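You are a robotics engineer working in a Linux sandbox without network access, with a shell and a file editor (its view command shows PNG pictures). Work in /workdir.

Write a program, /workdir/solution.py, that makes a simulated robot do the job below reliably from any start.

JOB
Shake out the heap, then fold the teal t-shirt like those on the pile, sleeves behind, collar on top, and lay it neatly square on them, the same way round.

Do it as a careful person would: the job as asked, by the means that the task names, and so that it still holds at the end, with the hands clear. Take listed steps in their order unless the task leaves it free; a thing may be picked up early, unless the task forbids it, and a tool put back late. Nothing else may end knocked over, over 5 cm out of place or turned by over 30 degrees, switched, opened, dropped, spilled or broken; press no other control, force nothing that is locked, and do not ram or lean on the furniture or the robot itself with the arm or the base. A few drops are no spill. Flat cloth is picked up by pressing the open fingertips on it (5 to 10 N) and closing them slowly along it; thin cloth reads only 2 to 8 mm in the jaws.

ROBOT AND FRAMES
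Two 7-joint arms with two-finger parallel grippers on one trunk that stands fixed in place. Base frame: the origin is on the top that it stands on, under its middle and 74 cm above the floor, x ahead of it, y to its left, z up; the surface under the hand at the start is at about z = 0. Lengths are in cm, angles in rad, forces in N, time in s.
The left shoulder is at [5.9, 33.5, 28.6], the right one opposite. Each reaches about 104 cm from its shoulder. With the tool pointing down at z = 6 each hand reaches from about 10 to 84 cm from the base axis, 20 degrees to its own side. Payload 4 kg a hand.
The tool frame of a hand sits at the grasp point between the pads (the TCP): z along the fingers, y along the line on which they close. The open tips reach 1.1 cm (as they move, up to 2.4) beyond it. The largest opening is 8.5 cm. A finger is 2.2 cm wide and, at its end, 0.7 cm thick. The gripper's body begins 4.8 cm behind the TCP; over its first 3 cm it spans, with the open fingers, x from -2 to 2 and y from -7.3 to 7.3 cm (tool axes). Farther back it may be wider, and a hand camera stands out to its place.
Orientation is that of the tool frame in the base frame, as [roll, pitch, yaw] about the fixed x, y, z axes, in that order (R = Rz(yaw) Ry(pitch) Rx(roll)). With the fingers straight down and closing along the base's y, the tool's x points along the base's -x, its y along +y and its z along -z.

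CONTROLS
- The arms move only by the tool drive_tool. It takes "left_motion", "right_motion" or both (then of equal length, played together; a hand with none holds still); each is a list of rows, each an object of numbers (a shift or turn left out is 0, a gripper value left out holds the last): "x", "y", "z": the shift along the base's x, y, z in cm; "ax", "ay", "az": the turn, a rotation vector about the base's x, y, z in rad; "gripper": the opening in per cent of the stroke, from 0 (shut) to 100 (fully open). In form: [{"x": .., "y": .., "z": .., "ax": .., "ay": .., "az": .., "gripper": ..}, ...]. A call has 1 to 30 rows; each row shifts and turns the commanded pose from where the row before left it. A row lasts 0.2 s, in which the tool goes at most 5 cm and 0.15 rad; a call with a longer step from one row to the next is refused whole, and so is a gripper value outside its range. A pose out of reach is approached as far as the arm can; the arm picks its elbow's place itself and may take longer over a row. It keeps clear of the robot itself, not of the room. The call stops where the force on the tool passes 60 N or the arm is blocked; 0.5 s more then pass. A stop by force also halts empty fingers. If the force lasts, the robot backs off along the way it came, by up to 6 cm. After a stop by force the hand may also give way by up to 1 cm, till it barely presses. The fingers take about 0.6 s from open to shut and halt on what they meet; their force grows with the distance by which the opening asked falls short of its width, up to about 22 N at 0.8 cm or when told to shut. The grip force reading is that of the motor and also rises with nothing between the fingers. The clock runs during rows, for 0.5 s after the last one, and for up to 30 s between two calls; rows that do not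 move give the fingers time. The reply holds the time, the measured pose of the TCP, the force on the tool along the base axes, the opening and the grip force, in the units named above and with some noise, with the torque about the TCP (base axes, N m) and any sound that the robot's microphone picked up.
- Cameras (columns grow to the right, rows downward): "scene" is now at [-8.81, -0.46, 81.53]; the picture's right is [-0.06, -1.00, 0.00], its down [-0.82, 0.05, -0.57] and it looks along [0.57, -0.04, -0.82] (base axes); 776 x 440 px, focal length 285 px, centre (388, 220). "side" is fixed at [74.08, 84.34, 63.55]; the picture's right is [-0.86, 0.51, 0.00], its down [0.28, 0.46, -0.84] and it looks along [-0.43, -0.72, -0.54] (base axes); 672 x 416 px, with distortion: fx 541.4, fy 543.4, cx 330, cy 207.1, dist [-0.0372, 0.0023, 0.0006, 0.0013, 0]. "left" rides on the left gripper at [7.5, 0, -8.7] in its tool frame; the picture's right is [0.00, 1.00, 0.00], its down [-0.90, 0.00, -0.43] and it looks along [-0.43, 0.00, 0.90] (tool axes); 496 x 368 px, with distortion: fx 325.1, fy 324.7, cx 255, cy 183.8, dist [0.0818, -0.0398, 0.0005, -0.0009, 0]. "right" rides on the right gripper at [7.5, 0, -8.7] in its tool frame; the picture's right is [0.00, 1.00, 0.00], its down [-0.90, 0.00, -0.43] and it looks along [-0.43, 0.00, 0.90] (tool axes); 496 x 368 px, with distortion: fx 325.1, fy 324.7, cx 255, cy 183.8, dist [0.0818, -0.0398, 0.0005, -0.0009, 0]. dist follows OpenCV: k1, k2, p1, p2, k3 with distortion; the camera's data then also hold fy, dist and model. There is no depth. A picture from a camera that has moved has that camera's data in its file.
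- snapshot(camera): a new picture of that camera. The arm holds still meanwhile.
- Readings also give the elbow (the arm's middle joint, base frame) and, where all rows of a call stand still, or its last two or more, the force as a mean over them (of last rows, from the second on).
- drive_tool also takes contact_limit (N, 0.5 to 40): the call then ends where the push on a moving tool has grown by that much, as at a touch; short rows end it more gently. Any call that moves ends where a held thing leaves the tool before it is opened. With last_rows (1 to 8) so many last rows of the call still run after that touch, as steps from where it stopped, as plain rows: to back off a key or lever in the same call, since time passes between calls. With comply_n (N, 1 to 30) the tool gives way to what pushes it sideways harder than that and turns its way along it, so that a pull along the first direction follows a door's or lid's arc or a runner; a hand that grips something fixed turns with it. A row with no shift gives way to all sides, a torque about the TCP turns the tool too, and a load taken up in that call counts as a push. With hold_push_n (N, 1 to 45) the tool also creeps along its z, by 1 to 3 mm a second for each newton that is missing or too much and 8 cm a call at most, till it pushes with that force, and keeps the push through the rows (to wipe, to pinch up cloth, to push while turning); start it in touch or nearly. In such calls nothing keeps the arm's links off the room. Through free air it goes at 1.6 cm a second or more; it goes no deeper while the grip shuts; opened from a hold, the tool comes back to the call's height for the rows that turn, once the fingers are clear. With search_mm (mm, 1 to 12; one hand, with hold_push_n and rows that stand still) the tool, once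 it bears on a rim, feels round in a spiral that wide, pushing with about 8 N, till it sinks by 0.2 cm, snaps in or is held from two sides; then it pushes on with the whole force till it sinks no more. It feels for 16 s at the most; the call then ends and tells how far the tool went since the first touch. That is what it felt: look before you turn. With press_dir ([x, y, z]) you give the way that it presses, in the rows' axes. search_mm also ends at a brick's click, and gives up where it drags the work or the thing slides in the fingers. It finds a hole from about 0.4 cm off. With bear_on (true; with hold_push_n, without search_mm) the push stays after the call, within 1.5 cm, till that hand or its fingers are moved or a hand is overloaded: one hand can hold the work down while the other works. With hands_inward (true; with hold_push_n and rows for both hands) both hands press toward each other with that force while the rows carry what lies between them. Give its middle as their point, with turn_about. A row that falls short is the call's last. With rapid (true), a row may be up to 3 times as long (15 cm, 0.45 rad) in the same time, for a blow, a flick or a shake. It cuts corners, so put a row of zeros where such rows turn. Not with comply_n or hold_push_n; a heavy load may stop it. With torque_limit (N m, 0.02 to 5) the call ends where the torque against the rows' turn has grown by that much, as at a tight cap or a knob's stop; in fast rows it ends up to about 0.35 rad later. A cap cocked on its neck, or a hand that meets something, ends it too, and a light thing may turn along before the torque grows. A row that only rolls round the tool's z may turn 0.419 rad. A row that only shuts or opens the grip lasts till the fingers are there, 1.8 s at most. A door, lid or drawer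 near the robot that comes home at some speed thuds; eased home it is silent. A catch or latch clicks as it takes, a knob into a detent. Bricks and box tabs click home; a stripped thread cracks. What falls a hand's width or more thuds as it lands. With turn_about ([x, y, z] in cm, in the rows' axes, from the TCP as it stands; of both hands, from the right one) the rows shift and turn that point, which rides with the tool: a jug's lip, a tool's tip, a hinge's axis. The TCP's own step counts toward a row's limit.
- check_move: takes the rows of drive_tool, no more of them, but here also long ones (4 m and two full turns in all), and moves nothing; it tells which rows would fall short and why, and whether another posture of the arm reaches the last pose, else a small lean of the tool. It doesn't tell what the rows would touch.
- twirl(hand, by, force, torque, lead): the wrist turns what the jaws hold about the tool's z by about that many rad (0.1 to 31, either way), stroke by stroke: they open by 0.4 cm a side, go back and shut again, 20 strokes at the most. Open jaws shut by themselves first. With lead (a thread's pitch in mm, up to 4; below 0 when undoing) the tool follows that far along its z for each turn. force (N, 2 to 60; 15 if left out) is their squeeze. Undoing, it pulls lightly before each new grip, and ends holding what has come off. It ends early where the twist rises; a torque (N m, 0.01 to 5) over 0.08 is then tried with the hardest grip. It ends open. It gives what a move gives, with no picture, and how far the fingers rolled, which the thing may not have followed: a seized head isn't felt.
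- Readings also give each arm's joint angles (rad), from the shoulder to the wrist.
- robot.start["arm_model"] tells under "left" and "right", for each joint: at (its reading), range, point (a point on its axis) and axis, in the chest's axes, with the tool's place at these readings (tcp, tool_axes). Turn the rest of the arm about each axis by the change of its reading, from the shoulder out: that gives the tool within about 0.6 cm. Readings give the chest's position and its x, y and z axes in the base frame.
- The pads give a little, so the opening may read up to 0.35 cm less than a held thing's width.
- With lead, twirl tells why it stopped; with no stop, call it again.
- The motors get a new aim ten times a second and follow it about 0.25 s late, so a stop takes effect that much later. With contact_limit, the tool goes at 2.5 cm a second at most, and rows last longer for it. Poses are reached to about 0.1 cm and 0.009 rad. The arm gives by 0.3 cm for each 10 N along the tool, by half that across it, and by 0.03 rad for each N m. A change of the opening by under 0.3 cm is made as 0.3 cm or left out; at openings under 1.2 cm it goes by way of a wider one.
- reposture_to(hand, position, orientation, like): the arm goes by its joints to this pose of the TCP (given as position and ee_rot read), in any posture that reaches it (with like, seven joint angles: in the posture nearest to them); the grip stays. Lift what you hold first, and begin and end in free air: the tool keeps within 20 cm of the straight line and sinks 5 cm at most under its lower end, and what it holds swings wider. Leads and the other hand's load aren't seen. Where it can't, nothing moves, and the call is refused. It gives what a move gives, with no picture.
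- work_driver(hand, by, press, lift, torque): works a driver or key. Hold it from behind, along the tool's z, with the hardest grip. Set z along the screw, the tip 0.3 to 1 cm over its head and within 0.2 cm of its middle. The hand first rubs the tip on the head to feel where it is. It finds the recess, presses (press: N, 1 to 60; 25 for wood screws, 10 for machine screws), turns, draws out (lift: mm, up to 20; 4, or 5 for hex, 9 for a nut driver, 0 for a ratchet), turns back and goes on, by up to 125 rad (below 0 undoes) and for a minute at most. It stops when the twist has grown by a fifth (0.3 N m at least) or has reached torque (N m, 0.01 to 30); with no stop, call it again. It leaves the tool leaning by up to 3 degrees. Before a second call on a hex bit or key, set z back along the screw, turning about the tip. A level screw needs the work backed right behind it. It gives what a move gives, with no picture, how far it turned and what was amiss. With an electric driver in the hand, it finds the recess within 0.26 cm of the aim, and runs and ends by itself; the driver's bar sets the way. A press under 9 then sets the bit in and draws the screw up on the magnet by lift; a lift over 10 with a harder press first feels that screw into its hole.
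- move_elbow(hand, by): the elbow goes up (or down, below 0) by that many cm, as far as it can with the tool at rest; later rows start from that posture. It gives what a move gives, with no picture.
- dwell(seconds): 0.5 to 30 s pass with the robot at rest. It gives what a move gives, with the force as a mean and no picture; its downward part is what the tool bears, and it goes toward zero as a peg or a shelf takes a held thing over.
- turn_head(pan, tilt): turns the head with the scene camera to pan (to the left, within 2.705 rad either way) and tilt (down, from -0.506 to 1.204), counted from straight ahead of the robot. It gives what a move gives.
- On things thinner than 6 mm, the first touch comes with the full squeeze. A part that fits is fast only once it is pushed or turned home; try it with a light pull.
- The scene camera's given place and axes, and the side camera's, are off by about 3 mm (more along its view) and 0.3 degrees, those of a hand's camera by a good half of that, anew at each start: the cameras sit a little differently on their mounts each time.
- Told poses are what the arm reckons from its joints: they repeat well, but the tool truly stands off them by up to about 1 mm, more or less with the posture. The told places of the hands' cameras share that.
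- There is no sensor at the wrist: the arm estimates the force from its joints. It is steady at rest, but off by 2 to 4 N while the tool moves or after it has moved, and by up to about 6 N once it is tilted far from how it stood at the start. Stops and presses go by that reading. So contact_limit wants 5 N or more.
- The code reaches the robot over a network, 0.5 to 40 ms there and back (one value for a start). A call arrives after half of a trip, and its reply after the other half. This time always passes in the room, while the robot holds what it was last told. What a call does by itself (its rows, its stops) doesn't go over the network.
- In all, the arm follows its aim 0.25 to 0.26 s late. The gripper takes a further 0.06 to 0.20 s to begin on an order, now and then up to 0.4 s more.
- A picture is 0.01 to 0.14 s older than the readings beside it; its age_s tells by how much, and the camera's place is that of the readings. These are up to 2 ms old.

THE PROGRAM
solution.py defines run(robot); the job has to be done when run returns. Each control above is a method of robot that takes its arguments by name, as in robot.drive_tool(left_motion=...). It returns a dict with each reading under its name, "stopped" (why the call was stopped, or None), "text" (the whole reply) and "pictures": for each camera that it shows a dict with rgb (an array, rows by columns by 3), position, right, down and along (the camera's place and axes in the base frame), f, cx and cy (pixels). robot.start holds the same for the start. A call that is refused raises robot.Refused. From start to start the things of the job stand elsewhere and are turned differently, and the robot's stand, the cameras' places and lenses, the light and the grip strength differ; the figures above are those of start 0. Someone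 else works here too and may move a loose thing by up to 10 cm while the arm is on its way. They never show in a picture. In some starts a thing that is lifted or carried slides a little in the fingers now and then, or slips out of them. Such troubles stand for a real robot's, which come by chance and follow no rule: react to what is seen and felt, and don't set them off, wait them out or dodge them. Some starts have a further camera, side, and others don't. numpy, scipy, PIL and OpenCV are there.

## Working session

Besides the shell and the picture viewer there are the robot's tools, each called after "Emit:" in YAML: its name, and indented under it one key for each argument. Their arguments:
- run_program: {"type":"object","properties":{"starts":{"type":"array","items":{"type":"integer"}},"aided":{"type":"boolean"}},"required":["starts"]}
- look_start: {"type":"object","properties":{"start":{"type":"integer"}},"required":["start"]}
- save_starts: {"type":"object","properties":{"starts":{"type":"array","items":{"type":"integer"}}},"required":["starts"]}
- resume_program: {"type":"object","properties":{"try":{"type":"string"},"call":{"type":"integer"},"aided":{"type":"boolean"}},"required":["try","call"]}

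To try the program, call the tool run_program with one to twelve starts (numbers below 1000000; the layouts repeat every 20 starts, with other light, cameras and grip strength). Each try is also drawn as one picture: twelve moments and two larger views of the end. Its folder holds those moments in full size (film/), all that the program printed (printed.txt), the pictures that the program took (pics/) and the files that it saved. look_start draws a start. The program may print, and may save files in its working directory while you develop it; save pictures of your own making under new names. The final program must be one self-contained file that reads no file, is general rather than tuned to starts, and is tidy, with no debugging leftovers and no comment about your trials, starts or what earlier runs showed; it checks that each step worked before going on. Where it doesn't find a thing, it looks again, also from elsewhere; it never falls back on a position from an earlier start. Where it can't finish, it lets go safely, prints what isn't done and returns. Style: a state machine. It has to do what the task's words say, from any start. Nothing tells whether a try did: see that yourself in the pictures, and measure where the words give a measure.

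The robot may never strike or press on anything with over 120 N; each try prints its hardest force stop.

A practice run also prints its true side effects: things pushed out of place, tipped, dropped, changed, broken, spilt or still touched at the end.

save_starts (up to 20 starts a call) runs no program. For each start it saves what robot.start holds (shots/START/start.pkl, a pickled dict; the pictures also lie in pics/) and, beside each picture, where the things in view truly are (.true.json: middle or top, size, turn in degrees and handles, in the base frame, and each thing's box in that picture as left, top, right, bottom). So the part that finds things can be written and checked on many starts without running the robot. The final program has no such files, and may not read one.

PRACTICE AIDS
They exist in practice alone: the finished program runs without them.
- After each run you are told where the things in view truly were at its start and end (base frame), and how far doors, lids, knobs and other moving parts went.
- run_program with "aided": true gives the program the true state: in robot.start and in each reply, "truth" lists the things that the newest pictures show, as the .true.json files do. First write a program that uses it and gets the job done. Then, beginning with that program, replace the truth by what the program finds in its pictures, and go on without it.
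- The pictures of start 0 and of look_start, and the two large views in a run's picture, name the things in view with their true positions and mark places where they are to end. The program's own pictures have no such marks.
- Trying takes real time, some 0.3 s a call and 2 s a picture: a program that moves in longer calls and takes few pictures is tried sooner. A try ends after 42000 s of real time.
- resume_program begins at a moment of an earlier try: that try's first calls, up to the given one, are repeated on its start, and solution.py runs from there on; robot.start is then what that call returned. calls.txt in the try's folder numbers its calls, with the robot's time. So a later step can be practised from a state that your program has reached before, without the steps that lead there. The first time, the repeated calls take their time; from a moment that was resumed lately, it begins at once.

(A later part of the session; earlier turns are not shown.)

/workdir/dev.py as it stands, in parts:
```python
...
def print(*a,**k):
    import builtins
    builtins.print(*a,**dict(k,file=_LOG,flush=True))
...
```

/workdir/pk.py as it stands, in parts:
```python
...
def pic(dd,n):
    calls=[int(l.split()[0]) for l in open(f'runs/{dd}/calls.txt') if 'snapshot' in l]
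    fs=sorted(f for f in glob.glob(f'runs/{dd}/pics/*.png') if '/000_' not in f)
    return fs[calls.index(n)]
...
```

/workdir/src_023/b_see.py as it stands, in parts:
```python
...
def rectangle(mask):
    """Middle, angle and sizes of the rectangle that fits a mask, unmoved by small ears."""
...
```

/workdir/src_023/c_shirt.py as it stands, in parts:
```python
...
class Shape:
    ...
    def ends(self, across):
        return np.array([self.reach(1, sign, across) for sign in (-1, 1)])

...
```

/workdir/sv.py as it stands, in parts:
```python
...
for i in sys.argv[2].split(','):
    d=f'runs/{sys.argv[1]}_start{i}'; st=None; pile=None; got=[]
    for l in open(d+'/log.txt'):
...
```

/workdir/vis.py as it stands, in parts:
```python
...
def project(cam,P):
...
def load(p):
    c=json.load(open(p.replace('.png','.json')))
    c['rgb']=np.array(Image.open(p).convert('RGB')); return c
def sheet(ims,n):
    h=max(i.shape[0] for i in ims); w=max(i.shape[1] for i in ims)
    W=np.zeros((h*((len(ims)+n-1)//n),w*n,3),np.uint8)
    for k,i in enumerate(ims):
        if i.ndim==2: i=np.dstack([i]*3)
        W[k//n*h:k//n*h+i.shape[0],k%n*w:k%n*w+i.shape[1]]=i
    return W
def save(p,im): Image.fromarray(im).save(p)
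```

Emit:
run_program:
  starts: [100,101,102,103,104,105,106,107,108,109,110,111]
  aided: false

```text
start 100: the program ran to its end; ended at 338 s after 167 calls; force stops 0; side effects: none; picture: runs/023_start100/film.png
truly, at the start (base frame, cm): teal t-shirt middle [35.9, 5.6, 3.5], its own corners (two of the hem, then the upper outer ends) [[30.0, 0.2, 0.2], [34.0, 6.9, 0.1], [44.1, -0.2, 0.1], [26.5, 6.5, 0.4]], the middle of its top edge [46.1, 8.3, 0.2], 17% lying open; folded teal t-shirt middle [29.4, 42.2, 3.9], turned -138.0 degrees; folded teal t-shirt middle [29.3, 41.3, 1.8], turned -139.0 degrees; shirt board middle [28.9, 42.2, 0.4], turned -139.0 degrees
truly, at the end (base frame, cm): teal t-shirt middle [28.6, 43.0, 6.3], its own corners (two of the hem, then the upper outer ends) [[38.7, 37.9, 5.8], [30.5, 32.2, 5.4], [33.3, 41.9, 6.1], [31.5, 41.2, 5.8]], the middle of its top edge [36.2, 32.5, 5.1], 29% lying open; folded teal t-shirt middle [29.4, 42.2, 3.9], turned -138.0 degrees; folded teal t-shirt middle [29.3, 41.3, 1.8], turned -139.0 degrees; shirt board middle [28.9, 42.2, 0.4], turned -139.0 degrees
The shirt lies folded on the pile.

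start 101: the program ran to its end; ended at 411 s after 189 calls; force stops 0; side effects: none; picture: runs/023_start101/film.png
truly, at the start (base frame, cm): teal t-shirt middle [36.2, 2.9, 3.5], its own corners (two of the hem, then the upper outer ends) [[42.2, 8.3, 0.2], [38.1, 1.6, 0.1], [28.0, 8.7, 0.1], [45.6, 2.0, 0.4]], the middle of its top edge [26.0, 0.2, 0.2], 17% lying open; folded teal t-shirt middle [29.7, 41.0, 3.9], turned -137.0 degrees; folded teal t-shirt middle [29.7, 40.1, 1.8], turned -139.0 degrees; shirt board middle [29.2, 41.0, 0.4], turned -138.0 degrees
truly, at the end (base frame, cm): teal t-shirt middle [29.5, 41.2, 6.3], its own corners (two of the hem, then the upper outer ends) [[39.3, 38.1, 6.0], [30.3, 33.1, 6.1], [37.1, 39.0, 5.9], [32.7, 35.4, 6.4]], the middle of its top edge [36.9, 29.5, 4.7], 29% lying open; folded teal t-shirt middle [29.7, 41.0, 3.9], turned -137.0 degrees; folded teal t-shirt middle [29.7, 40.1, 1.8], turned -139.0 degrees; shirt board middle [29.2, 41.0, 0.4], turned -138.0 degrees
stack: stopped in row 2 (left hand): the arm was blocked (arm near the other arm); the commanded pose is now the measured one
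The shirt lies folded on the pile.

start 102: the program ran to its end; ended at 369 s after 183 calls; force stops 0; side effects: none; picture: runs/023_start102/film.png
truly, at the start (base frame, cm): teal t-shirt middle [35.9, 5.6, 3.5], its own corners (two of the hem, then the upper outer ends) [[30.0, 0.2, 0.2], [34.0, 6.8, 0.1], [44.1, -0.2, 0.1], [26.5, 6.4, 0.4]], the middle of its top edge [46.1, 8.3, 0.2], 17% lying open; folded teal t-shirt middle [29.0, 41.2, 3.9], turned -122.0 degrees; folded teal t-shirt middle [29.9, 40.7, 1.8], turned -124.0 degrees; shirt board middle [28.5, 41.1, 0.4], turned -123.0 degrees
truly, at the end (base frame, cm): teal t-shirt middle [28.4, 41.3, 6.2], its own corners (two of the hem, then the upper outer ends) [[43.9, 41.0, 5.8], [34.4, 32.1, 6.0], [29.8, 37.5, 5.4], [32.1, 40.2, 5.8]], the middle of its top edge [39.2, 36.3, 5.5], 29% lying open; folded teal t-shirt middle [29.0, 41.2, 3.9], turned -122.0 degrees; folded teal t-shirt middle [29.9, 40.7, 1.8], turned -124.0 degrees; shirt board middle [28.5, 41.1, 0.4], turned -123.0 degrees
fold_half: the left hand holds no cloth
The shirt lies folded on the pile.

start 103: the program ran to its end; ended at 355 s after 172 calls; force stops 0; side effects: none; picture: runs/023_start103/film.png
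truly, at the start (base frame, cm): teal t-shirt middle [34.5, 4.4, 3.7], its own corners (two of the hem, then the upper outer ends) [[28.8, 8.3, 0.2], [34.1, 7.3, 0.2], [43.0, -2.7, 0.1], [29.0, 0.9, 0.5]], the middle of its top edge [36.6, 1.5, 5.7], 17% lying open; folded teal t-shirt middle [29.0, 39.8, 3.9], turned -142.0 degrees; folded teal t-shirt middle [28.7, 38.7, 1.8], turned -143.0 degrees; shirt board middle [28.5, 39.9, 0.4], turned -142.0 degrees
truly, at the end (base frame, cm): teal t-shirt middle [28.5, 42.4, 6.1], its own corners (two of the hem, then the upper outer ends) [[41.6, 36.6, 5.8], [29.0, 30.2, 6.0], [33.2, 39.6, 5.8], [28.1, 37.5, 6.3]], the middle of its top edge [36.8, 33.6, 5.2], 29% lying open; folded teal t-shirt middle [28.8, 41.0, 3.9], turned -145.0 degrees; folded teal t-shirt middle [28.3, 39.4, 1.8], turned -146.0 degrees; shirt board middle [28.5, 39.9, 0.4], turned -142.0 degrees
The shirt lies folded on the pile.

start 104: the program ran to its end; ended at 255 s after 133 calls; force stops 0; side effects: none; picture: runs/023_start104/film.png
truly, at the start (base frame, cm): teal t-shirt middle [37.6, 4.1, 3.7], its own corners (two of the hem, then the upper outer ends) [[43.3, 0.2, 0.2], [38.0, 1.2, 0.2], [29.2, 11.2, 0.1], [43.1, 7.6, 0.5]], the middle of its top edge [35.5, 7.1, 5.7], 16% lying open; folded teal t-shirt middle [31.2, 39.4, 3.9], turned -123.0 degrees; folded teal t-shirt middle [32.1, 38.9, 1.8], turned -124.0 degrees; shirt board middle [30.7, 39.3, 0.4], turned -124.0 degrees
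truly, at the end (base frame, cm): teal t-shirt middle [30.9, 39.8, 6.1], its own corners (two of the hem, then the upper outer ends) [[43.2, 39.3, 5.6], [35.5, 32.7, 6.0], [37.6, 38.1, 5.7], [31.3, 33.7, 6.9]], the middle of its top edge [42.8, 34.3, 4.1], 29% lying open; folded teal t-shirt middle [31.1, 39.4, 3.9], turned -123.0 degrees; folded teal t-shirt middle [32.1, 38.9, 1.8], turned -124.0 degrees; shirt board middle [30.7, 39.3, 0.4], turned -124.0 degrees
The shirt lies folded on the pile.

start 105: the program ran to its end; ended at 229 s after 117 calls; force stops 0; side effects: none; picture: runs/023_start105/film.png
truly, at the start (base frame, cm): teal t-shirt middle [37.6, 4.1, 3.7], its own corners (two of the hem, then the upper outer ends) [[43.3, 0.2, 0.2], [38.0, 1.2, 0.2], [29.2, 11.2, 0.1], [43.1, 7.6, 0.5]], the middle of its top edge [35.5, 7.1, 5.7], 16% lying open; folded teal t-shirt middle [27.7, 41.2, 3.9], turned -131.0 degrees; folded teal t-shirt middle [28.4, 40.4, 1.8], turned -132.0 degrees; shirt board middle [27.2, 41.2, 0.4], turned -132.0 degrees
truly, at the end (base frame, cm): teal t-shirt middle [27.2, 41.8, 6.2], its own corners (two of the hem, then the upper outer ends) [[38.1, 40.1, 5.4], [28.1, 33.9, 6.0], [29.1, 37.0, 5.6], [28.5, 36.8, 7.6]], the middle of its top edge [37.2, 32.5, 4.1], 31% lying open; folded teal t-shirt middle [27.7, 41.2, 3.9], turned -131.0 degrees; folded teal t-shirt middle [28.4, 40.4, 1.8], turned -132.0 degrees; shirt board middle [27.2, 41.2, 0.4], turned -132.0 degrees
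The shirt lies folded on the pile.

start 106: the program ran to its end; ended at 844 s after 410 calls; force stops 0; side effects: none; picture: runs/023_start106/film.png
truly, at the start (base frame, cm): teal t-shirt middle [17.1, -15.0, 3.5], its own corners (two of the hem, then the upper outer ends) [[22.4, -21.0, 0.2], [15.8, -16.9, 0.1], [22.8, -6.8, 0.1], [16.2, -24.4, 0.4]], the middle of its top edge [14.3, -4.8, 0.2], 17% lying open; folded teal t-shirt middle [51.5, -11.0, 3.9], turned 154.0 degrees; folded teal t-shirt middle [51.0, -11.9, 1.8], turned 152.0 degrees; shirt board middle [51.3, -10.5, 0.4], turned 153.0 degrees
truly, at the end (base frame, cm): teal t-shirt middle [30.9, 5.0, 1.6], its own corners (two of the hem, then the upper outer ends) [[49.0, 28.0, 0.0], [31.5, 4.6, 3.0], [13.7, -9.4, 1.1], [22.8, 10.0, 0.1]], the middle of its top edge [22.0, -13.3, 1.5], 34% lying open; folded teal t-shirt middle [51.6, -11.9, 3.9], turned 155.0 degrees; folded teal t-shirt middle [51.0, -12.6, 1.8], turned 154.0 degrees
stretch: an arm fell short of its goal
stretch: an arm fell short of its goal
spread: an arm fell short of its goal
spread: an arm fell short of its goal
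spread: an arm fell short of its goal
stretch: an arm fell short of its goal
spread: an arm fell short of its goal
The shirt is not folded and on the pile: too many attempts.

start 107: the program ran to its end; ended at 431 s after 210 calls; force stops 0; side effects: none; picture: runs/023_start107/film.png
truly, at the start (base frame, cm): teal t-shirt middle [34.5, 4.4, 3.7], its own corners (two of the hem, then the upper outer ends) [[28.8, 8.3, 0.2], [34.1, 7.3, 0.2], [43.0, -2.7, 0.1], [29.0, 0.9, 0.5]], the middle of its top edge [36.6, 1.5, 5.7], 17% lying open; folded teal t-shirt middle [30.2, 38.3, 3.9], turned -138.0 degrees; folded teal t-shirt middle [30.2, 37.3, 1.8], turned -139.0 degrees; shirt board middle [29.7, 38.3, 0.4], turned -138.0 degrees
truly, at the end (base frame, cm): teal t-shirt middle [29.2, 39.2, 6.2], its own corners (two of the hem, then the upper outer ends) [[40.0, 33.9, 5.4], [33.1, 28.9, 6.0], [27.1, 36.6, 7.1], [32.6, 40.8, 6.3]], the middle of its top edge [37.1, 29.6, 4.8], 29% lying open; folded teal t-shirt middle [29.7, 39.0, 3.9], turned -142.0 degrees; folded teal t-shirt middle [29.9, 37.6, 1.8], turned -141.0 degrees; shirt board middle [30.3, 37.8, 0.4], turned -138.0 degrees
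shake: stopped in row 8 (left hand): the held thing left the tool; the commanded pose is now the measured one
The shirt lies folded on the pile.

start 108: the program ran to its end; ended at 455 s after 217 calls; force stops 0; side effects: none; picture: runs/023_start108/film.png
truly, at the start (base frame, cm): teal t-shirt middle [36.2, 2.9, 3.5], its own corners (two of the hem, then the upper outer ends) [[42.2, 8.3, 0.2], [38.1, 1.6, 0.1], [28.0, 8.7, 0.1], [45.6, 2.1, 0.4]], the middle of its top edge [26.0, 0.2, 0.2], 17% lying open; folded teal t-shirt middle [27.7, 41.4, 3.9], turned -126.0 degrees; folded teal t-shirt middle [28.7, 40.9, 1.8], turned -127.0 degrees; shirt board middle [27.2, 41.3, 0.4], turned -126.0 degrees
truly, at the end (base frame, cm): teal t-shirt middle [27.3, 41.5, 6.1], its own corners (two of the hem, then the upper outer ends) [[39.9, 41.5, 6.1], [31.7, 30.8, 6.2], [34.4, 38.6, 5.8], [28.8, 39.2, 6.1]], the middle of its top edge [37.6, 34.1, 4.5], 31% lying open; folded teal t-shirt middle [27.7, 41.4, 3.9], turned -126.0 degrees; folded teal t-shirt middle [28.7, 40.9, 1.8], turned -127.0 degrees; shirt board middle [27.2, 41.3, 0.4], turned -126.0 degrees
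Cloth has caught on a finger.
The shirt lies folded on the pile.

start 109: the program ran to its end; ended at 308 s after 159 calls; force stops 0; side effects: none; picture: runs/023_start109/film.png
truly, at the start (base frame, cm): teal t-shirt middle [36.2, 2.9, 3.5], its own corners (two of the hem, then the upper outer ends) [[42.2, 8.3, 0.2], [38.1, 1.6, 0.1], [28.0, 8.7, 0.1], [45.6, 2.1, 0.4]], the middle of its top edge [26.0, 0.2, 0.2], 17% lying open; folded teal t-shirt middle [27.9, 43.5, 3.9], turned -136.0 degrees; folded teal t-shirt middle [27.9, 42.7, 1.8], turned -137.0 degrees; shirt board middle [27.4, 43.5, 0.4], turned -136.0 degrees
truly, at the end (base frame, cm): teal t-shirt middle [27.0, 44.8, 6.3], its own corners (two of the hem, then the upper outer ends) [[35.8, 41.0, 5.8], [28.1, 37.0, 5.9], [31.3, 40.6, 6.5], [30.3, 43.8, 5.6]], the middle of its top edge [36.9, 35.2, 4.5], 31% lying open; folded teal t-shirt middle [27.4, 43.9, 3.9], turned -137.0 degrees; folded teal t-shirt middle [27.7, 42.8, 1.8], turned -137.0 degrees; shirt board middle [27.4, 43.5, 0.4], turned -136.0 degrees
fold_half: stopped in row 15 (left hand): the held thing left the tool; the commanded pose is now the measured one
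The shirt lies folded on the pile.

start 110: the program ran to its end; ended at 251 s after 118 calls; force stops 0; side effects: none; picture: runs/023_start110/film.png
truly, at the start (base frame, cm): teal t-shirt middle [37.6, 4.1, 3.7], its own corners (two of the hem, then the upper outer ends) [[43.3, 0.2, 0.2], [38.0, 1.2, 0.2], [29.2, 11.2, 0.1], [43.1, 7.6, 0.5]], the middle of its top edge [35.5, 7.0, 5.7], 16% lying open; folded teal t-shirt middle [30.4, 40.3, 3.9], turned -131.0 degrees; folded teal t-shirt middle [31.1, 39.5, 1.8], turned -132.0 degrees; shirt board middle [29.9, 40.2, 0.4], turned -131.0 degrees
truly, at the end (base frame, cm): teal t-shirt middle [29.8, 40.2, 6.3], its own corners (two of the hem, then the upper outer ends) [[38.5, 39.0, 6.9], [34.1, 28.6, 6.5], [35.5, 38.0, 5.7], [37.1, 39.2, 6.6]], the middle of its top edge [37.2, 29.5, 5.1], 29% lying open; folded teal t-shirt middle [30.4, 40.3, 3.9], turned -131.0 degrees; folded teal t-shirt middle [31.1, 39.5, 1.8], turned -132.0 degrees; shirt board middle [29.9, 40.3, 0.4], turned -131.0 degrees
The shirt lies folded on the pile.

start 111: the program ran to its end; ended at 242 s after 116 calls; force stops 0; side effects: none; picture: runs/023_start111/film.png
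truly, at the start (base frame, cm): teal t-shirt middle [37.6, 4.1, 3.7], its own corners (two of the hem, then the upper outer ends) [[43.3, 0.2, 0.2], [38.0, 1.2, 0.2], [29.2, 11.2, 0.1], [43.1, 7.6, 0.5]], the middle of its top edge [35.5, 7.0, 5.7], 16% lying open; folded teal t-shirt middle [29.3, 40.3, 3.9], turned -143.0 degrees; folded teal t-shirt middle [28.9, 39.1, 1.8], turned -145.0 degrees; shirt board middle [28.8, 40.4, 0.4], turned -144.0 degrees
truly, at the end (base frame, cm): teal t-shirt middle [28.6, 40.6, 6.2], its own corners (two of the hem, then the upper outer ends) [[39.5, 34.8, 5.6], [28.8, 31.7, 5.9], [33.8, 34.6, 5.6], [37.9, 40.7, 6.2]], the middle of its top edge [36.6, 30.3, 4.8], 29% lying open; folded teal t-shirt middle [29.3, 40.3, 3.9], turned -143.0 degrees; folded teal t-shirt middle [28.9, 39.1, 1.8], turned -145.0 degrees; shirt board middle [28.8, 40.4, 0.4], turned -144.0 degrees
The shirt lies folded on the pile.
```

```bash
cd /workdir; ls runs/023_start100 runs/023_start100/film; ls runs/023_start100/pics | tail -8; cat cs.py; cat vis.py
```

```text
runs/023_start100:
calls.txt
film
film.png
pics
printed.txt
solution.py

runs/023_start100/film:
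00_0s.png
01_21s.png
02_42s.png
03_65s.png
04_86s.png
05_111s.png
06_143s.png
07_168s.png
08_198s.png
09_228s.png
10_292s.png
11_338s.png
183_left.json
183_left.png
184_right.json
184_right.png
188_right.json
188_right.png
190_right.json
190_right.png
import sys,glob,pickle,re
from vis import *
# cs.py batch starts scale ncols [pile]: first check_stack picture (and the bare pile) in pile axes, with true corners
rows=[]; sc=float(sys.argv[3])
ds=sorted(glob.glob(f'runs/{sys.argv[1]}_start*'),key=lambda d:int(d.split('start')[1]))
for d in ds:
    i=d.split('start')[1]
    if sys.argv[2]!='all' and i not in sys.argv[2].split(','): continue
    st=None; pile=None; pics=[]; k=0
    for l in open(d+'/log.txt'):
        if l.startswith('STATE'): st=l.split()[1]; k=0
        m=re.match(r'  pile \[(\S+), (\S+)\] collar (\S+) \[(\S+), (\S+)\] top (\S+)',l)
        if m and pile is None: pile=[float(x) for x in m.groups()]
        m=re.match(r'  (\d+) snap (left|right)',l)
        if m and (st=='check_stack' or st=='survey' and len(sys.argv)>5):
            k+=1
            if k==1: pics.append((st,m[1],m[2]))
    if not any(p[0]=='check_stack' for p in pics): continue
    for st,n,h in pics:
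        a=pickle.load(open(f'{d}/snap_{int(n):03d}_{h}.pkl','rb')); c=a['pictures'][h]; T=a['T']
        mid=np.array(pile[:2]); ang=np.radians(pile[2]); z=6.6 if st=='check_stack' else 4.4; R=17
        S=int(56*sc); V,U=np.meshgrid(np.linspace(R,-R,S),np.linspace(R,-R,S),indexing='ij'); e=np.array([np.cos(ang),np.sin(ang)]); f=np.array([-e[1],e[0]])
        P=mid+V[...,None]*e+U[...,None]*f; u,v=project(c,np.concatenate([P,np.full((S,S,1),z)],-1))
        im=cv2.remap(c['rgb'],u.astype(np.float32),v.astype(np.float32),cv2.INTER_CUBIC); im=np.clip(im*(140/max(np.median(im[S//4:3*S//4,S//4:3*S//4,1]),70)),0,255).astype(np.uint8)
        px=lambda p:(int((R-(np.array(p[:2])-mid)@f)/2/R*S),int((R-(np.array(p[:2])-mid)@e)/2/R*S))
        if st=='check_stack' and T:
            for j,p in enumerate(T['own_corners']+[T['neck']]): cv2.circle(im,px(p),3,[(255,0,0),(255,0,0),(255,0,255),(255,0,255),(255,255,0)][j],-1)
            for p in T.get('corners',[]): cv2.drawMarker(im,px(p),(0,0,0),cv2.MARKER_CROSS,10,2)
        for t in a.get('truth',[]):
            if t['name'].startswith('folded') and t['centre'][2]>3:
                y=np.radians(t['yaw']); A=np.array([[np.cos(y),np.sin(y)],[-np.sin(y),np.cos(y)]])
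                cv2.polylines(im,[np.array([px(q) for q in t['centre'][:2]+np.array([[1,1],[1,-1],[-1,-1],[-1,1]])*np.array(t['size'][:2])/2@A])],True,(255,255,255),1)
        cv2.putText(im,f"s{i} c{n}",(2,12),0,0.45,(255,255,0),1); rows.append(im)
save('v/a.png',sheet(rows,int(sys.argv[4]))); print(len(rows))
import numpy as np, cv2, pickle, json
from PIL import Image
def project(cam,P):
    P=np.asarray(P,float); d=P-np.asarray(cam['position'])
    x=d@np.asarray(cam['right']); y=d@np.asarray(cam['down']); z=d@np.asarray(cam['along'])
    ok=z>1; z=np.where(ok,z,1)
    x=x/z;y=y/z
    if cam.get('dist') is not None:
        k1,k2,p1,p2,k3=cam['dist']; r2=x*x+y*y
        ok&=r2<1.3
        f=1+k1*r2+k2*r2**2+k3*r2**3
        x,y=x*f+2*p1*x*y+p2*(r2+2*x*x), y*f+p1*(r2+2*y*y)+2*p2*x*y
    u=cam['cx']+cam['f']*x; v=cam['cy']+cam.get('fy',cam['f'])*y
    return np.where(ok,u,-1e4),np.where(ok,v,-1e4)
def ortho(cam,x0,x1,y0,y1,s=5,z=0):
    # up = +x, left = +y
    xs=np.arange(x1,x0,-1/s); ys=np.arange(y1,y0,-1/s)
    X,Y=np.meshgrid(xs,ys,indexing='ij')
    u,v=project(cam,np.stack([X,Y,np.full_like(X,z)],-1))
    return cv2.remap(cam['rgb'],u.astype(np.float32),v.astype(np.float32),cv2.INTER_CUBIC)
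def grid(im,x1,y1,s,step=10):
    im=im.copy()
    H,W=im.shape[:2]
    for x in range(int(np.floor(x1/step))*step,int(x1-H/s),-step):
        r=int((x1-x)*s); im[r,::4]=(255,255,0); cv2.putText(im,str(x),(0,r),0,0.35,(255,255,0))
    for y in range(int(np.floor(y1/step))*step,int(y1-W/s),-step):
        c=int((y1-y)*s); im[::4,c]=(255,255,0); cv2.putText(im,str(y),(c,10),0,0.35,(255,255,0))
    return im
def load(p):
    c=json.load(open(p.replace('.png','.json')))
    c['rgb']=np.array(Image.open(p).convert('RGB')); return c
def sheet(ims,n):
    h=max(i.shape[0] for i in ims); w=max(i.shape[1] for i in ims)
    W=np.zeros((h*((len(ims)+n-1)//n),w*n,3),np.uint8)
    for k,i in enumerate(ims):
        if i.ndim==2: i=np.dstack([i]*3)
        W[k//n*h:k//n*h+i.shape[0],k%n*w:k%n*w+i.shape[1]]=i
    return W
def save(p,im): Image.fromarray(im).save(p)
```

View /workdir/runs/023_start101/film.png

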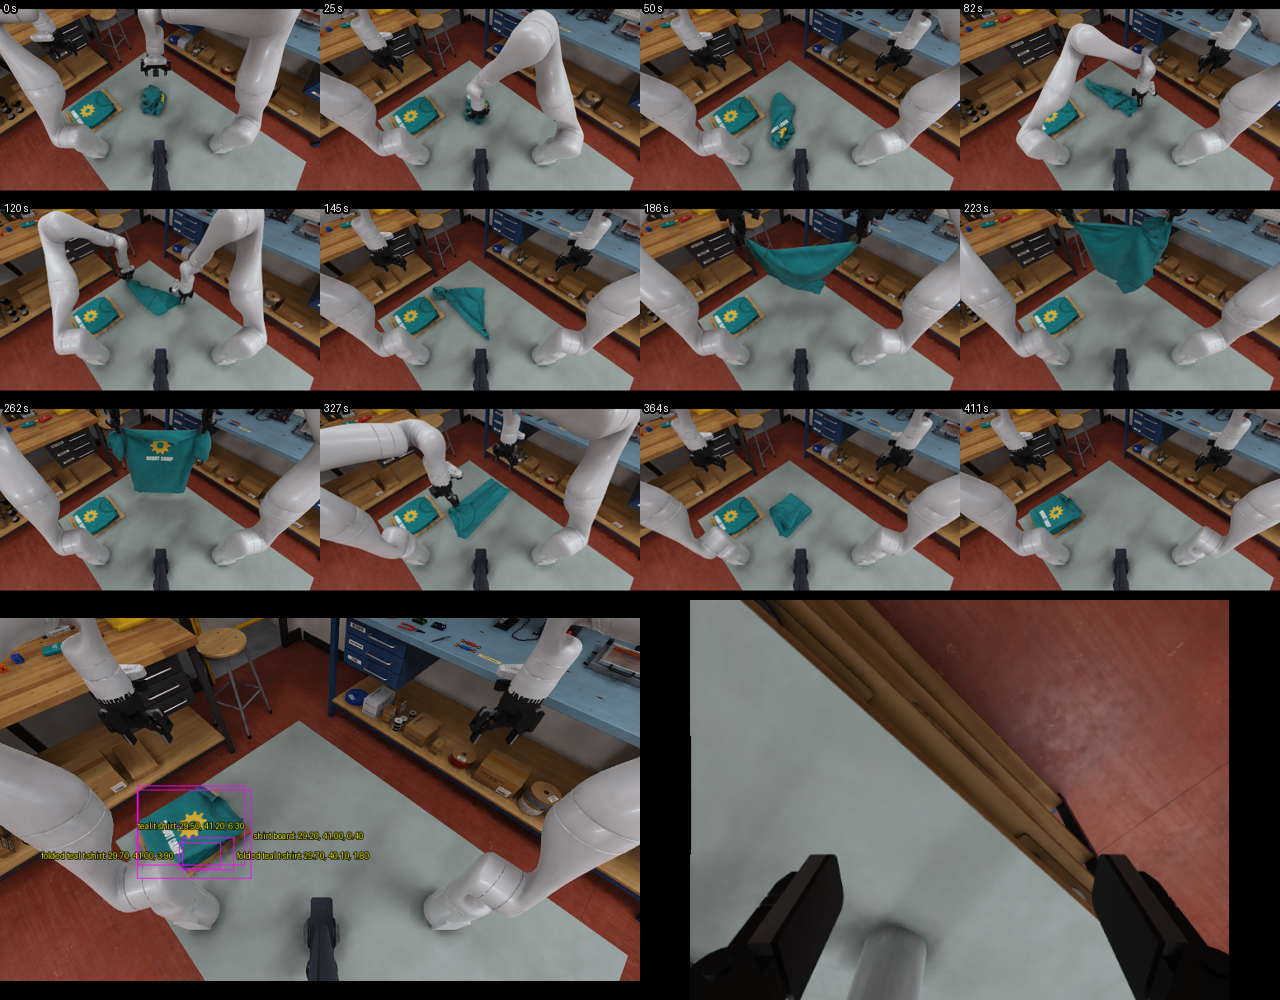

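```bash
cd /workdir && ls runs/023_start100/pics | grep png | tr '\n' ' '; echo; tail -12 runs/023_start100/calls.txt | cut -c1-160; cat runs/023_start100/pics/190_right.json | head -c 600; echo; ls runs/023_start100/film | wc -l; python3 -c "
from PIL import Image
print(Image.open('runs/023_start100/film/11_338s.png').size)"
```

```text
000_left.png 000_right.png 000_scene.png 000_side.png 005_scene.png 007_right.png 010_right.png 013_left.png 014_scene.png 016_scene.png 024_right.png 026_right.png 028_left.png 029_scene.png 031_scene.png 039_left.png 041_left.png 043_left.png 044_scene.png 046_scene.png 057_right.png 058_left.png 060_right.png 061_left.png 065_left.png 066_scene.png 068_scene.png 075_scene.png 080_left.png 081_right.png 083_left.png 084_right.png 086_left.png 087_scene.png 089_scene.png 095_scene.png 100_right.png 101_left.png 103_right.png 104_left.png 106_left.png 107_scene.png 109_scene.png 115_scene.png 119_left.png 120_right.png 123_left.png 124_right.png 127_left.png 128_scene.png 130_right.png 132_scene.png 137_right.png 138_left.png 140_right.png 141_left.png 143_right.png 145_scene.png 150_right.png 151_left.png 153_right.png 154_left.png 156_left.png 158_scene.png 163_left.png 164_right.png 166_left.png 167_right.png 169_left.png 171_right.png 173_scene.png 180_left.png 181_right.png 183_left.png 184_right.png 188_right.png 190_right.png 
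156 321.3 s snapshot
157 321.3 s snapshot
158 323.1 s drive_tool
159 323.1 s snapshot
160 323.1 s snapshot
161 326.8 s drive_tool
162 330.3 s reposture_to
163 333.7 s drive_tool
164 333.7 s snapshot
165 334.8 s drive_tool
166 334.8 s snapshot
167 338.3 s drive_tool
{"position": [41.07, 30.45, 49.91], "right": [0.9557, -0.2575, -0.1433], "down": [-0.2617, -0.965, -0.011], "along": [-0.1354, 0.0481, -0.9896], "f": 325.1, "cx": 255.0, "cy": 183.8, "fy": 324.7, "dist": [0.0818, -0.0398, 0.0005, -0.0009, 0], "model": "radial", "age_s": 0.099}
12
(640, 400)
```

```bash
cd /workdir && cat > ce.py <<'E'
import sys,glob,re,os
from vis import *
# ce.py batch scale ncols starts [pile]: last overhead picture of clean runs in the axes of the true top pile shirt (ends.json)
ENDS=json.load(open('ends.json')); rows=[]; S=int(sys.argv[2])
for i in (sys.argv[4].split(',') if sys.argv[4]!='all' else ENDS):
    d=f'runs/{sys.argv[1]}_start{i}'
    if not os.path.isdir(d): continue
    x,y,yaw,x0,y0,yaw0=ENDS[i]
    ps=sorted(p for p in glob.glob(d+'/pics/*.png') if 'left' in p or 'right' in p)
    for tag in (['pile'] if len(sys.argv)>5 else [])+['end']:
        if tag=='end': p=ps[-2]; mid=np.array([x,y]); ang=np.radians(yaw+90); z=6.4
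        else: p=[q for q in ps if not os.path.basename(q).startswith('000')][0]; mid=np.array([x0,y0]); ang=np.radians(yaw0+90); z=4.2
        c=load(p); R=17
        V,U=np.meshgrid(np.linspace(R,-R,S),np.linspace(R,-R,S),indexing='ij'); e=np.array([np.cos(ang),np.sin(ang)]); f=np.array([-e[1],e[0]])
        P=mid+V[...,None]*e+U[...,None]*f; u,v=project(c,np.concatenate([P,np.full((S,S,1),z)],-1))
        im=cv2.remap(c['rgb'],u.astype(np.float32),v.astype(np.float32),cv2.INTER_CUBIC); im=np.clip(im*(140/max(np.median(im[S//4:3*S//4,S//4:3*S//4,1]),70)),0,255).astype(np.uint8)
        px=lambda a,b:(int((R-a)/2/R*S),int((R-b)/2/R*S))
        cv2.rectangle(im,px(10.75,12.2),px(-10.75,-12.2),(255,255,255),1)
        cv2.rectangle(im,px(13.25,14.7),px(-13.25,-14.7),(255,80,80),1)
        cv2.line(im,px(0,17),px(0,14.7),(255,255,255),1)
        cv2.putText(im,f"s{i} {tag}",(2,12),0,0.45,(255,255,0),1); rows.append(im)
save('v/a.png',sheet(rows,int(sys.argv[3]))); print(len(rows))
E
cat > ends.json <<'E'
{"100":[29.4,42.2,-138,29.4,42.2,-138],"101":[29.7,41.0,-137,29.7,41.0,-137],"102":[29.0,41.2,-122,29.0,41.2,-122],"103":[28.8,41.0,-145,29.0,39.8,-142],"104":[31.1,39.4,-123,31.2,39.4,-123],"105":[27.7,41.2,-131,27.7,41.2,-131],"107":[29.7,39.0,-142,30.2,38.3,-138],"108":[27.7,41.4,-126,27.7,41.4,-126],"109":[27.4,43.9,-137,27.9,43.5,-136],"110":[30.4,40.3,-131,30.4,40.3,-131],"111":[29.3,40.3,-143,29.3,40.3,-143]}
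E
python3 ce.py 023 380 4 all
```

```text
11
```

View /workdir/v/a.png

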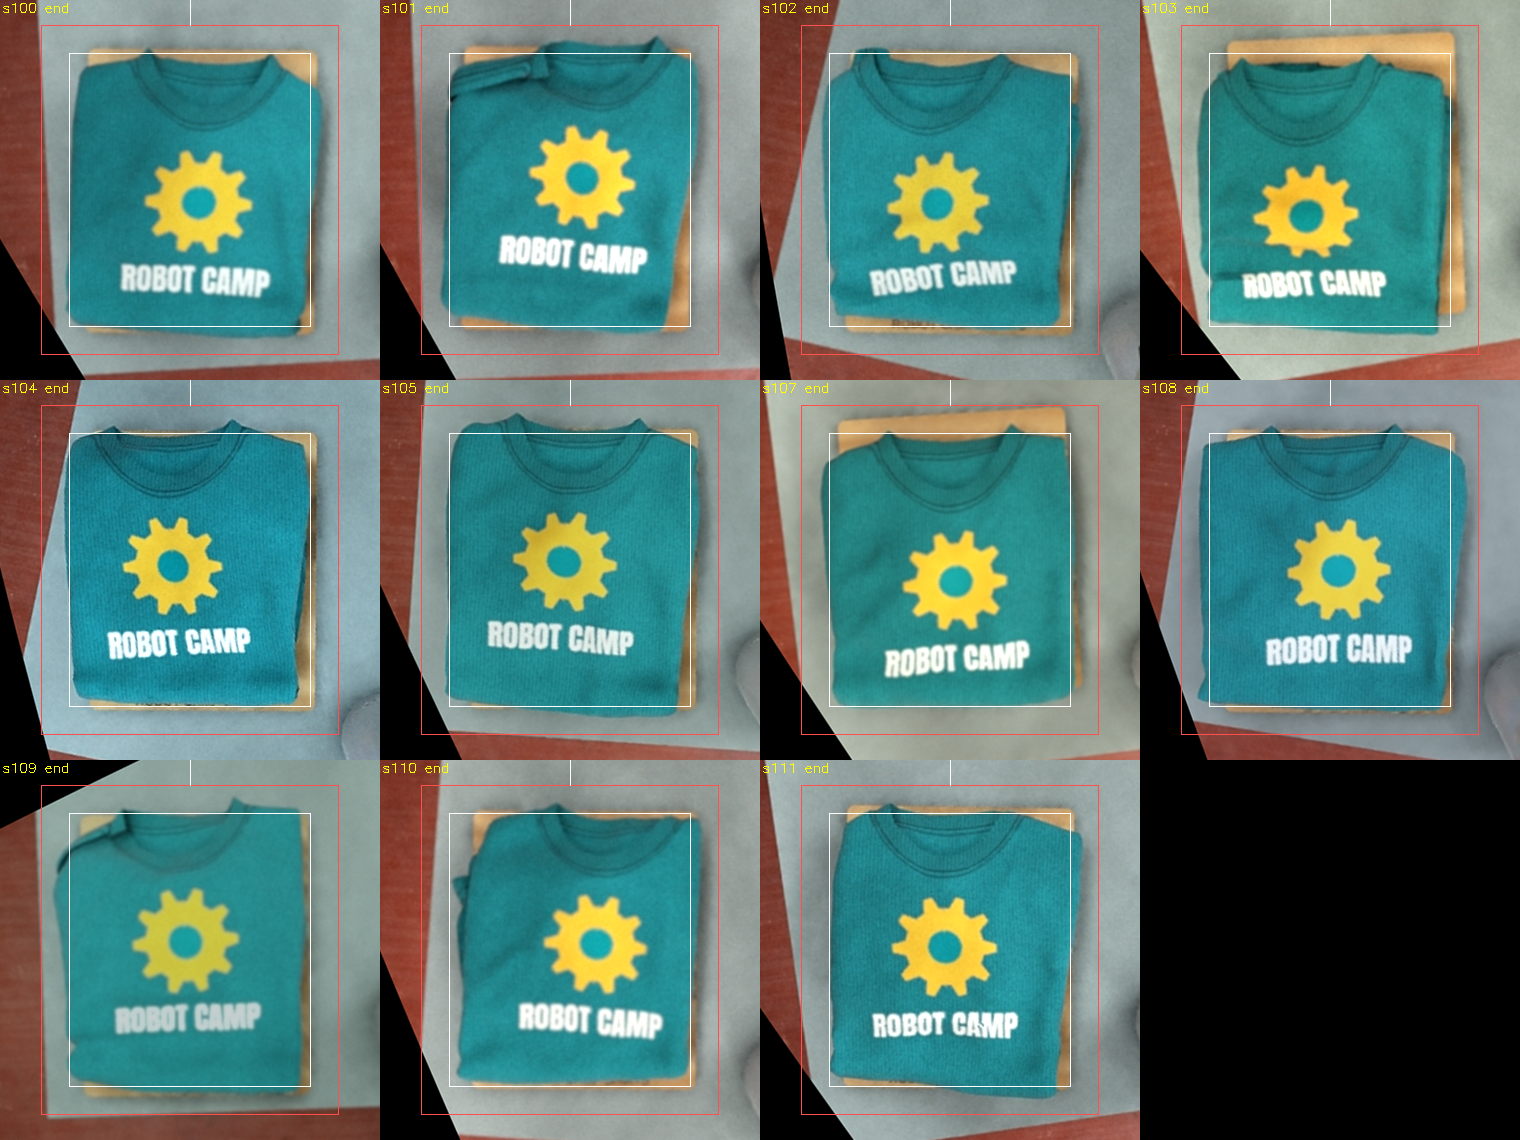

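```bash
cd /workdir && cat src/c_shirt.py
```

```text
# ---------------------------------------------------------------- the shirt's pattern
# Pattern axes: u across the shirt, v from the hem to the neck. Face down, +u is the wearer's right.

HEM, CUFF, SEAM = np.array([17.0, 0.0]), np.array([27.5, 33.0]), np.array([16.3, 41.8])
HALF_PATTERN = np.array([HEM, [17.0, 26.5], [20.6, 25.2], CUFF, SEAM, [6.5, 45.5], [2.5, 44.0]])
PATTERN = np.r_[HALF_PATTERN, HALF_PATTERN[::-1] * [-1, 1]]
MIDDLE = np.array([0.0, 23.0])
PANEL = np.array([[-12.0, 4.0], [12.0, 4.0], [12.0, 38.0], [-12.0, 38.0]])      # what shows of the folded shirt
TORSO = np.arange(4.0, 21.0, 2.0)                                                # heights below the sleeves
BODY = np.arange(4.0, 40.0, 2.0)                                                 # heights below the shoulders


def on_side(point, side):
    return np.asarray(point, float) * [side, 1]


class Frame:
    """Places of the pattern on the table; many at once where middle and neck have leading axes."""

    def __init__(self, middle, neck):
        self.middle, self.neck = np.asarray(middle, float), np.asarray(neck, float)

    def along(self, vectors):
        vectors = np.asarray(vectors, float)
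        shape = self.neck.shape + (1,) * vectors.ndim
        return turned(vectors, self.neck.reshape(shape) - np.pi / 2)

    def to_table(self, points):
        points = np.asarray(points, float)
        shape = self.neck.shape + (1,) * (points.ndim - 1) + (2,)
        return self.middle.reshape(shape) + self.along(points - MIDDLE)

    def to_pattern(self, points):
        return turned(points - self.middle, np.pi / 2 - self.neck) + MIDDLE

    def tracks(self, local):
        """Poses given in pattern axes, on the table."""
        turn = self.neck.reshape(self.neck.shape + (1,) * (local.ndim - 1)) - np.pi / 2
        return poses(self.to_table(local[..., :2]), local[..., 2], local[..., 3] + turn,
                     self.along(local[..., 4:]))


def mirrored(points, normal, offset):
    return points - 2 * (points @ normal - offset)[..., None] * normal


def folded_pattern(angle, offset):
    """The pattern about its middle, folded once: the part that stays and the flap."""
    normal, points = direction(angle), PATTERN - MIDDLE
    beyond = points @ normal - offset
    parts = ([], [])
    for i, j in zip(range(-1, len(points) - 1), range(len(points))):
        if (beyond[i] > 0) != (beyond[j] > 0):
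            cut = points[i] + (points[j] - points[i]) * beyond[i] / (beyond[i] - beyond[j])
            parts[0].append(cut)
            parts[1].append(cut)
        parts[int(beyond[j] > 0)].append(points[j])
    return np.reshape(parts[0], (-1, 2)), mirrored(np.reshape(parts[1], (-1, 2)), normal, offset)


WINDOW, WINDOW_CELL, RAYS = 160, 0.5, 72


def drawn(polygons):
    """Polygons about the origin, drawn into a square window."""
    window = np.zeros((WINDOW, WINDOW), np.uint8)
    for polygon in polygons:
        if len(polygon) > 2:
            corners = (polygon[:, ::-1] / WINDOW_CELL + WINDOW // 2) * 64
            cv2.fillPoly(window, [corners.astype(np.int32)], 1, shift=6)
    return window


def star(window):
    """A window's centroid, and how far the shape reaches from it along each ray."""
    moments = cv2.moments(window, True)
    centre = np.array([moments["m01"], moments["m10"]]) / moments["m00"]
    steps = np.arange(0, 80.0)
    rays = (centre + direction(np.arange(RAYS) * 2 * np.pi / RAYS)[:, None] * steps[:, None]).astype(np.float32)
    inside = cv2.remap(window, rays[..., 1], rays[..., 0], cv2.INTER_NEAREST)
    return (centre - WINDOW // 2) * WINDOW_CELL, (inside * steps).max(1) * WINDOW_CELL


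class Fit:
    """The pattern, flat or folded once, as it fits an outline."""

    def __init__(self, values, cost, overlap):
        self.frame = Frame(values[:2], values[2] + np.pi / 2)
        self.fold = values[3:]
        self.cost, self.overlap = cost, overlap

    def beyond_fold(self, point):
        return (point - MIDDLE) @ direction(self.fold[0]) - self.fold[1]

    def layers(self):
        return [self.frame.to_table(part + MIDDLE) for part in folded_pattern(*self.fold)]

    def locate(self, point, vectors):
        """Where a point of the pattern lies, and how directions at it run."""
        vectors = np.asarray(vectors, float)
        if self.beyond_fold(point) > 0:
            normal = direction(self.fold[0])
            point = mirrored(point - MIDDLE, normal, self.fold[1]) + MIDDLE
            vectors = mirrored(vectors, normal, 0.0)
        return self.frame.to_table(point), self.frame.along(vectors)

    def cover(self, point):
        """How deep a point of the pattern lies within the other layer."""
        other = self.layers()[int(self.beyond_fold(point) <= 0)]
        if len(other) < 3:
            return -np.inf
        place = self.locate(point, [0, 1])[0]
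        return cv2.pointPolygonTest(other.astype(np.float32), tuple(map(float, place)), True)


class Matcher:
    """Fits the pattern to the shirt's outline."""

    NO_FOLD = (0.0, 99.0)

    def __init__(self):
        self.folds = [self.NO_FOLD]
        for angle in np.radians(np.arange(0, 360, 7.5)):
            reach = ((PATTERN - MIDDLE) @ direction(angle)).max()
            self.folds += [(angle, offset) for offset in np.arange(0, reach - 3, 2.0)]
        centres, stars = zip(*(star(drawn(folded_pattern(*fold))) for fold in self.folds))
        self.centres, self.stars = np.array(centres), np.array(stars)

    def fit(self, mask, seen, flat):
        """Fits to a mask, the best first."""
        origin = PLACES[mask].mean(0)
        places = origin + WINDOW_CELL * (np.moveaxis(np.indices((WINDOW, WINDOW)), 0, -1) - WINDOW // 2)
        depth, known = sample(signed_distance(mask), places), sample(seen | mask, places)
        shape = (depth > -0.2).astype(np.uint8)
        weight = (known * np.minimum(0.5 + np.abs(depth), 3.0)).astype(np.float32)
        centre, reach = star(shape)
        count = 1 if flat else len(self.folds)
        misses = np.stack([np.abs(self.stars[:count] - np.roll(reach, -k)).mean(1) for k in range(RAYS)], 1)

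        def model(values):
            fold = values[3:] if len(values) > 3 else self.NO_FOLD
            return drawn([turned(part, values[2]) + values[:2] for part in folded_pattern(*fold)])

        def cost(values):
            return float(np.vdot(weight, model(values) ^ shape)) * WINDOW_CELL ** 2 / 170

        seeds = []
        for index in np.argsort(misses, axis=None)[:400]:
            which, turn = divmod(index, RAYS)
            turn *= 2 * np.pi / RAYS
            seed = np.r_[centre - turned(self.centres[which], turn), turn, self.folds[which]]
            if len(seeds) < (2 if flat else 10) and all(
                    max(abs(wrap(seed[2] - s[2])), abs(wrap(seed[3] - s[3]))) > 0.4 for s in seeds):
                seeds.append(seed)
        fits = []
        for seed in seeds:
            seed = seed[:3] if flat else seed
            simplex = np.r_[[seed], seed + np.diag([1.5, 1.5, 0.08, 0.1, 1.5][:len(seed)])]
            best = minimize(cost, seed, method="Nelder-Mead",
                            options=dict(initial_simplex=simplex, maxfev=220, xatol=0.01, fatol=0.002))
            ours, theirs = (model(best.x) > 0) & known, shape > 0
            values = np.r_[best.x[:2] + origin, best.x[2:], self.NO_FOLD if flat else ()]
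            fits.append(Fit(values, best.fun, np.sum(ours & theirs) / np.sum(ours | theirs)))
        return sorted(fits, key=lambda fit: fit.cost)


class Shape:
    """The shirt as it lies, in the axes of a frame.

    The frame is first squared up to both sides at the heights, or so that the side +u comes to lie at edge."""

    def __init__(self, mask, frame, heights, edge=None):
        self.mask, self.frame, self.heights = mask, frame, heights
        self.points = frame.to_pattern(PLACES[mask])
        for _ in range(2):
            line = self.sides().mean(0) if edge is None else self.sides()[0] - edge
            slope, offset = np.polyfit(heights - MIDDLE[1], line, 1)
            self.frame = Frame(self.frame.to_table(MIDDLE + [offset, 0]), self.frame.neck - np.clip(slope, -0.2, 0.2))
            self.points = self.frame.to_pattern(PLACES[mask])

    def reach(self, axis, sign, stations):
        """The shirt's last coordinate along an axis, at stations on the other axis."""
        lines = [self.points[np.abs(self.points[:, 1 - axis] - station) < 0.4, axis] for station in stations]
        return np.array([sign * np.max(sign * line) if len(line) else MIDDLE[axis] for line in lines])

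    def sides(self):
        return np.array([self.reach(0, side, self.heights) for side in (1, -1)])

    def widths(self):
        return -np.diff(self.sides(), axis=0)[0]

    def ends(self, across):
        return np.array([self.reach(1, sign, across) for sign in (-1, 1)])

    def sleeve(self, side):
        """The outermost place at which a sleeve can be pinched."""
        inner = on_side(self.frame.to_pattern(PLACES[morph(self.mask, cv2.MORPH_ERODE, 1.0)]), side)
        out = inner[:, 0] - 0.25 * np.abs(inner[:, 1] - 36.0) - 50.0 * (np.abs(inner[:, 1] - 35.0) > 6.0)
        return on_side(inner[out > out.max() - 0.2].mean(0), side)


def creased(view, region):
    """The share of a region that lies in the shade of a crease."""
    light = np.log(view.colour[..., 1:].sum(-1))
    weight = region.astype(np.float32)
    around = cv2.GaussianBlur(light * weight, (0, 0), 2.0 / CELL) / (cv2.GaussianBlur(weight, (0, 0), 2.0 / CELL) + 1e-6)
    return np.mean((cv2.GaussianBlur(light, (0, 0), 0.3 / CELL) - around)[region] < -0.07)


def corner_near(rim, place, outward, radius):
    """The outline's outermost point in a direction near a place, or None where it has no corner."""
    near = rim[length(rim - place) < radius]
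    if not len(near):
        return None
    out = near @ outward
    corner = near[out > out.max() - 0.25].mean(0)
    return corner if length(corner - place) < radius - 0.6 else None


def tip_of(mask, towards):
    """The mask's outermost point in a direction, and the way that it points."""
    rim, points = outline(mask), PLACES[mask]
    out = rim @ towards
    near = rim[(out > out.max() - 0.4) & (length(rim - rim[out.argmax()]) < 3)]
    tip = near.mean(0)
    return tip, unit(tip - points[length(points - tip) < 5].mean(0))


def longest_way(mask):
    """The direction and length of a mask's longest chord."""
    corners = hull(outline(mask))
    chords = (corners[:, None] - corners).reshape(-1, 2)
    chord = chords[length(chords).argmax()]
    return unit(chord), length(chord)
```

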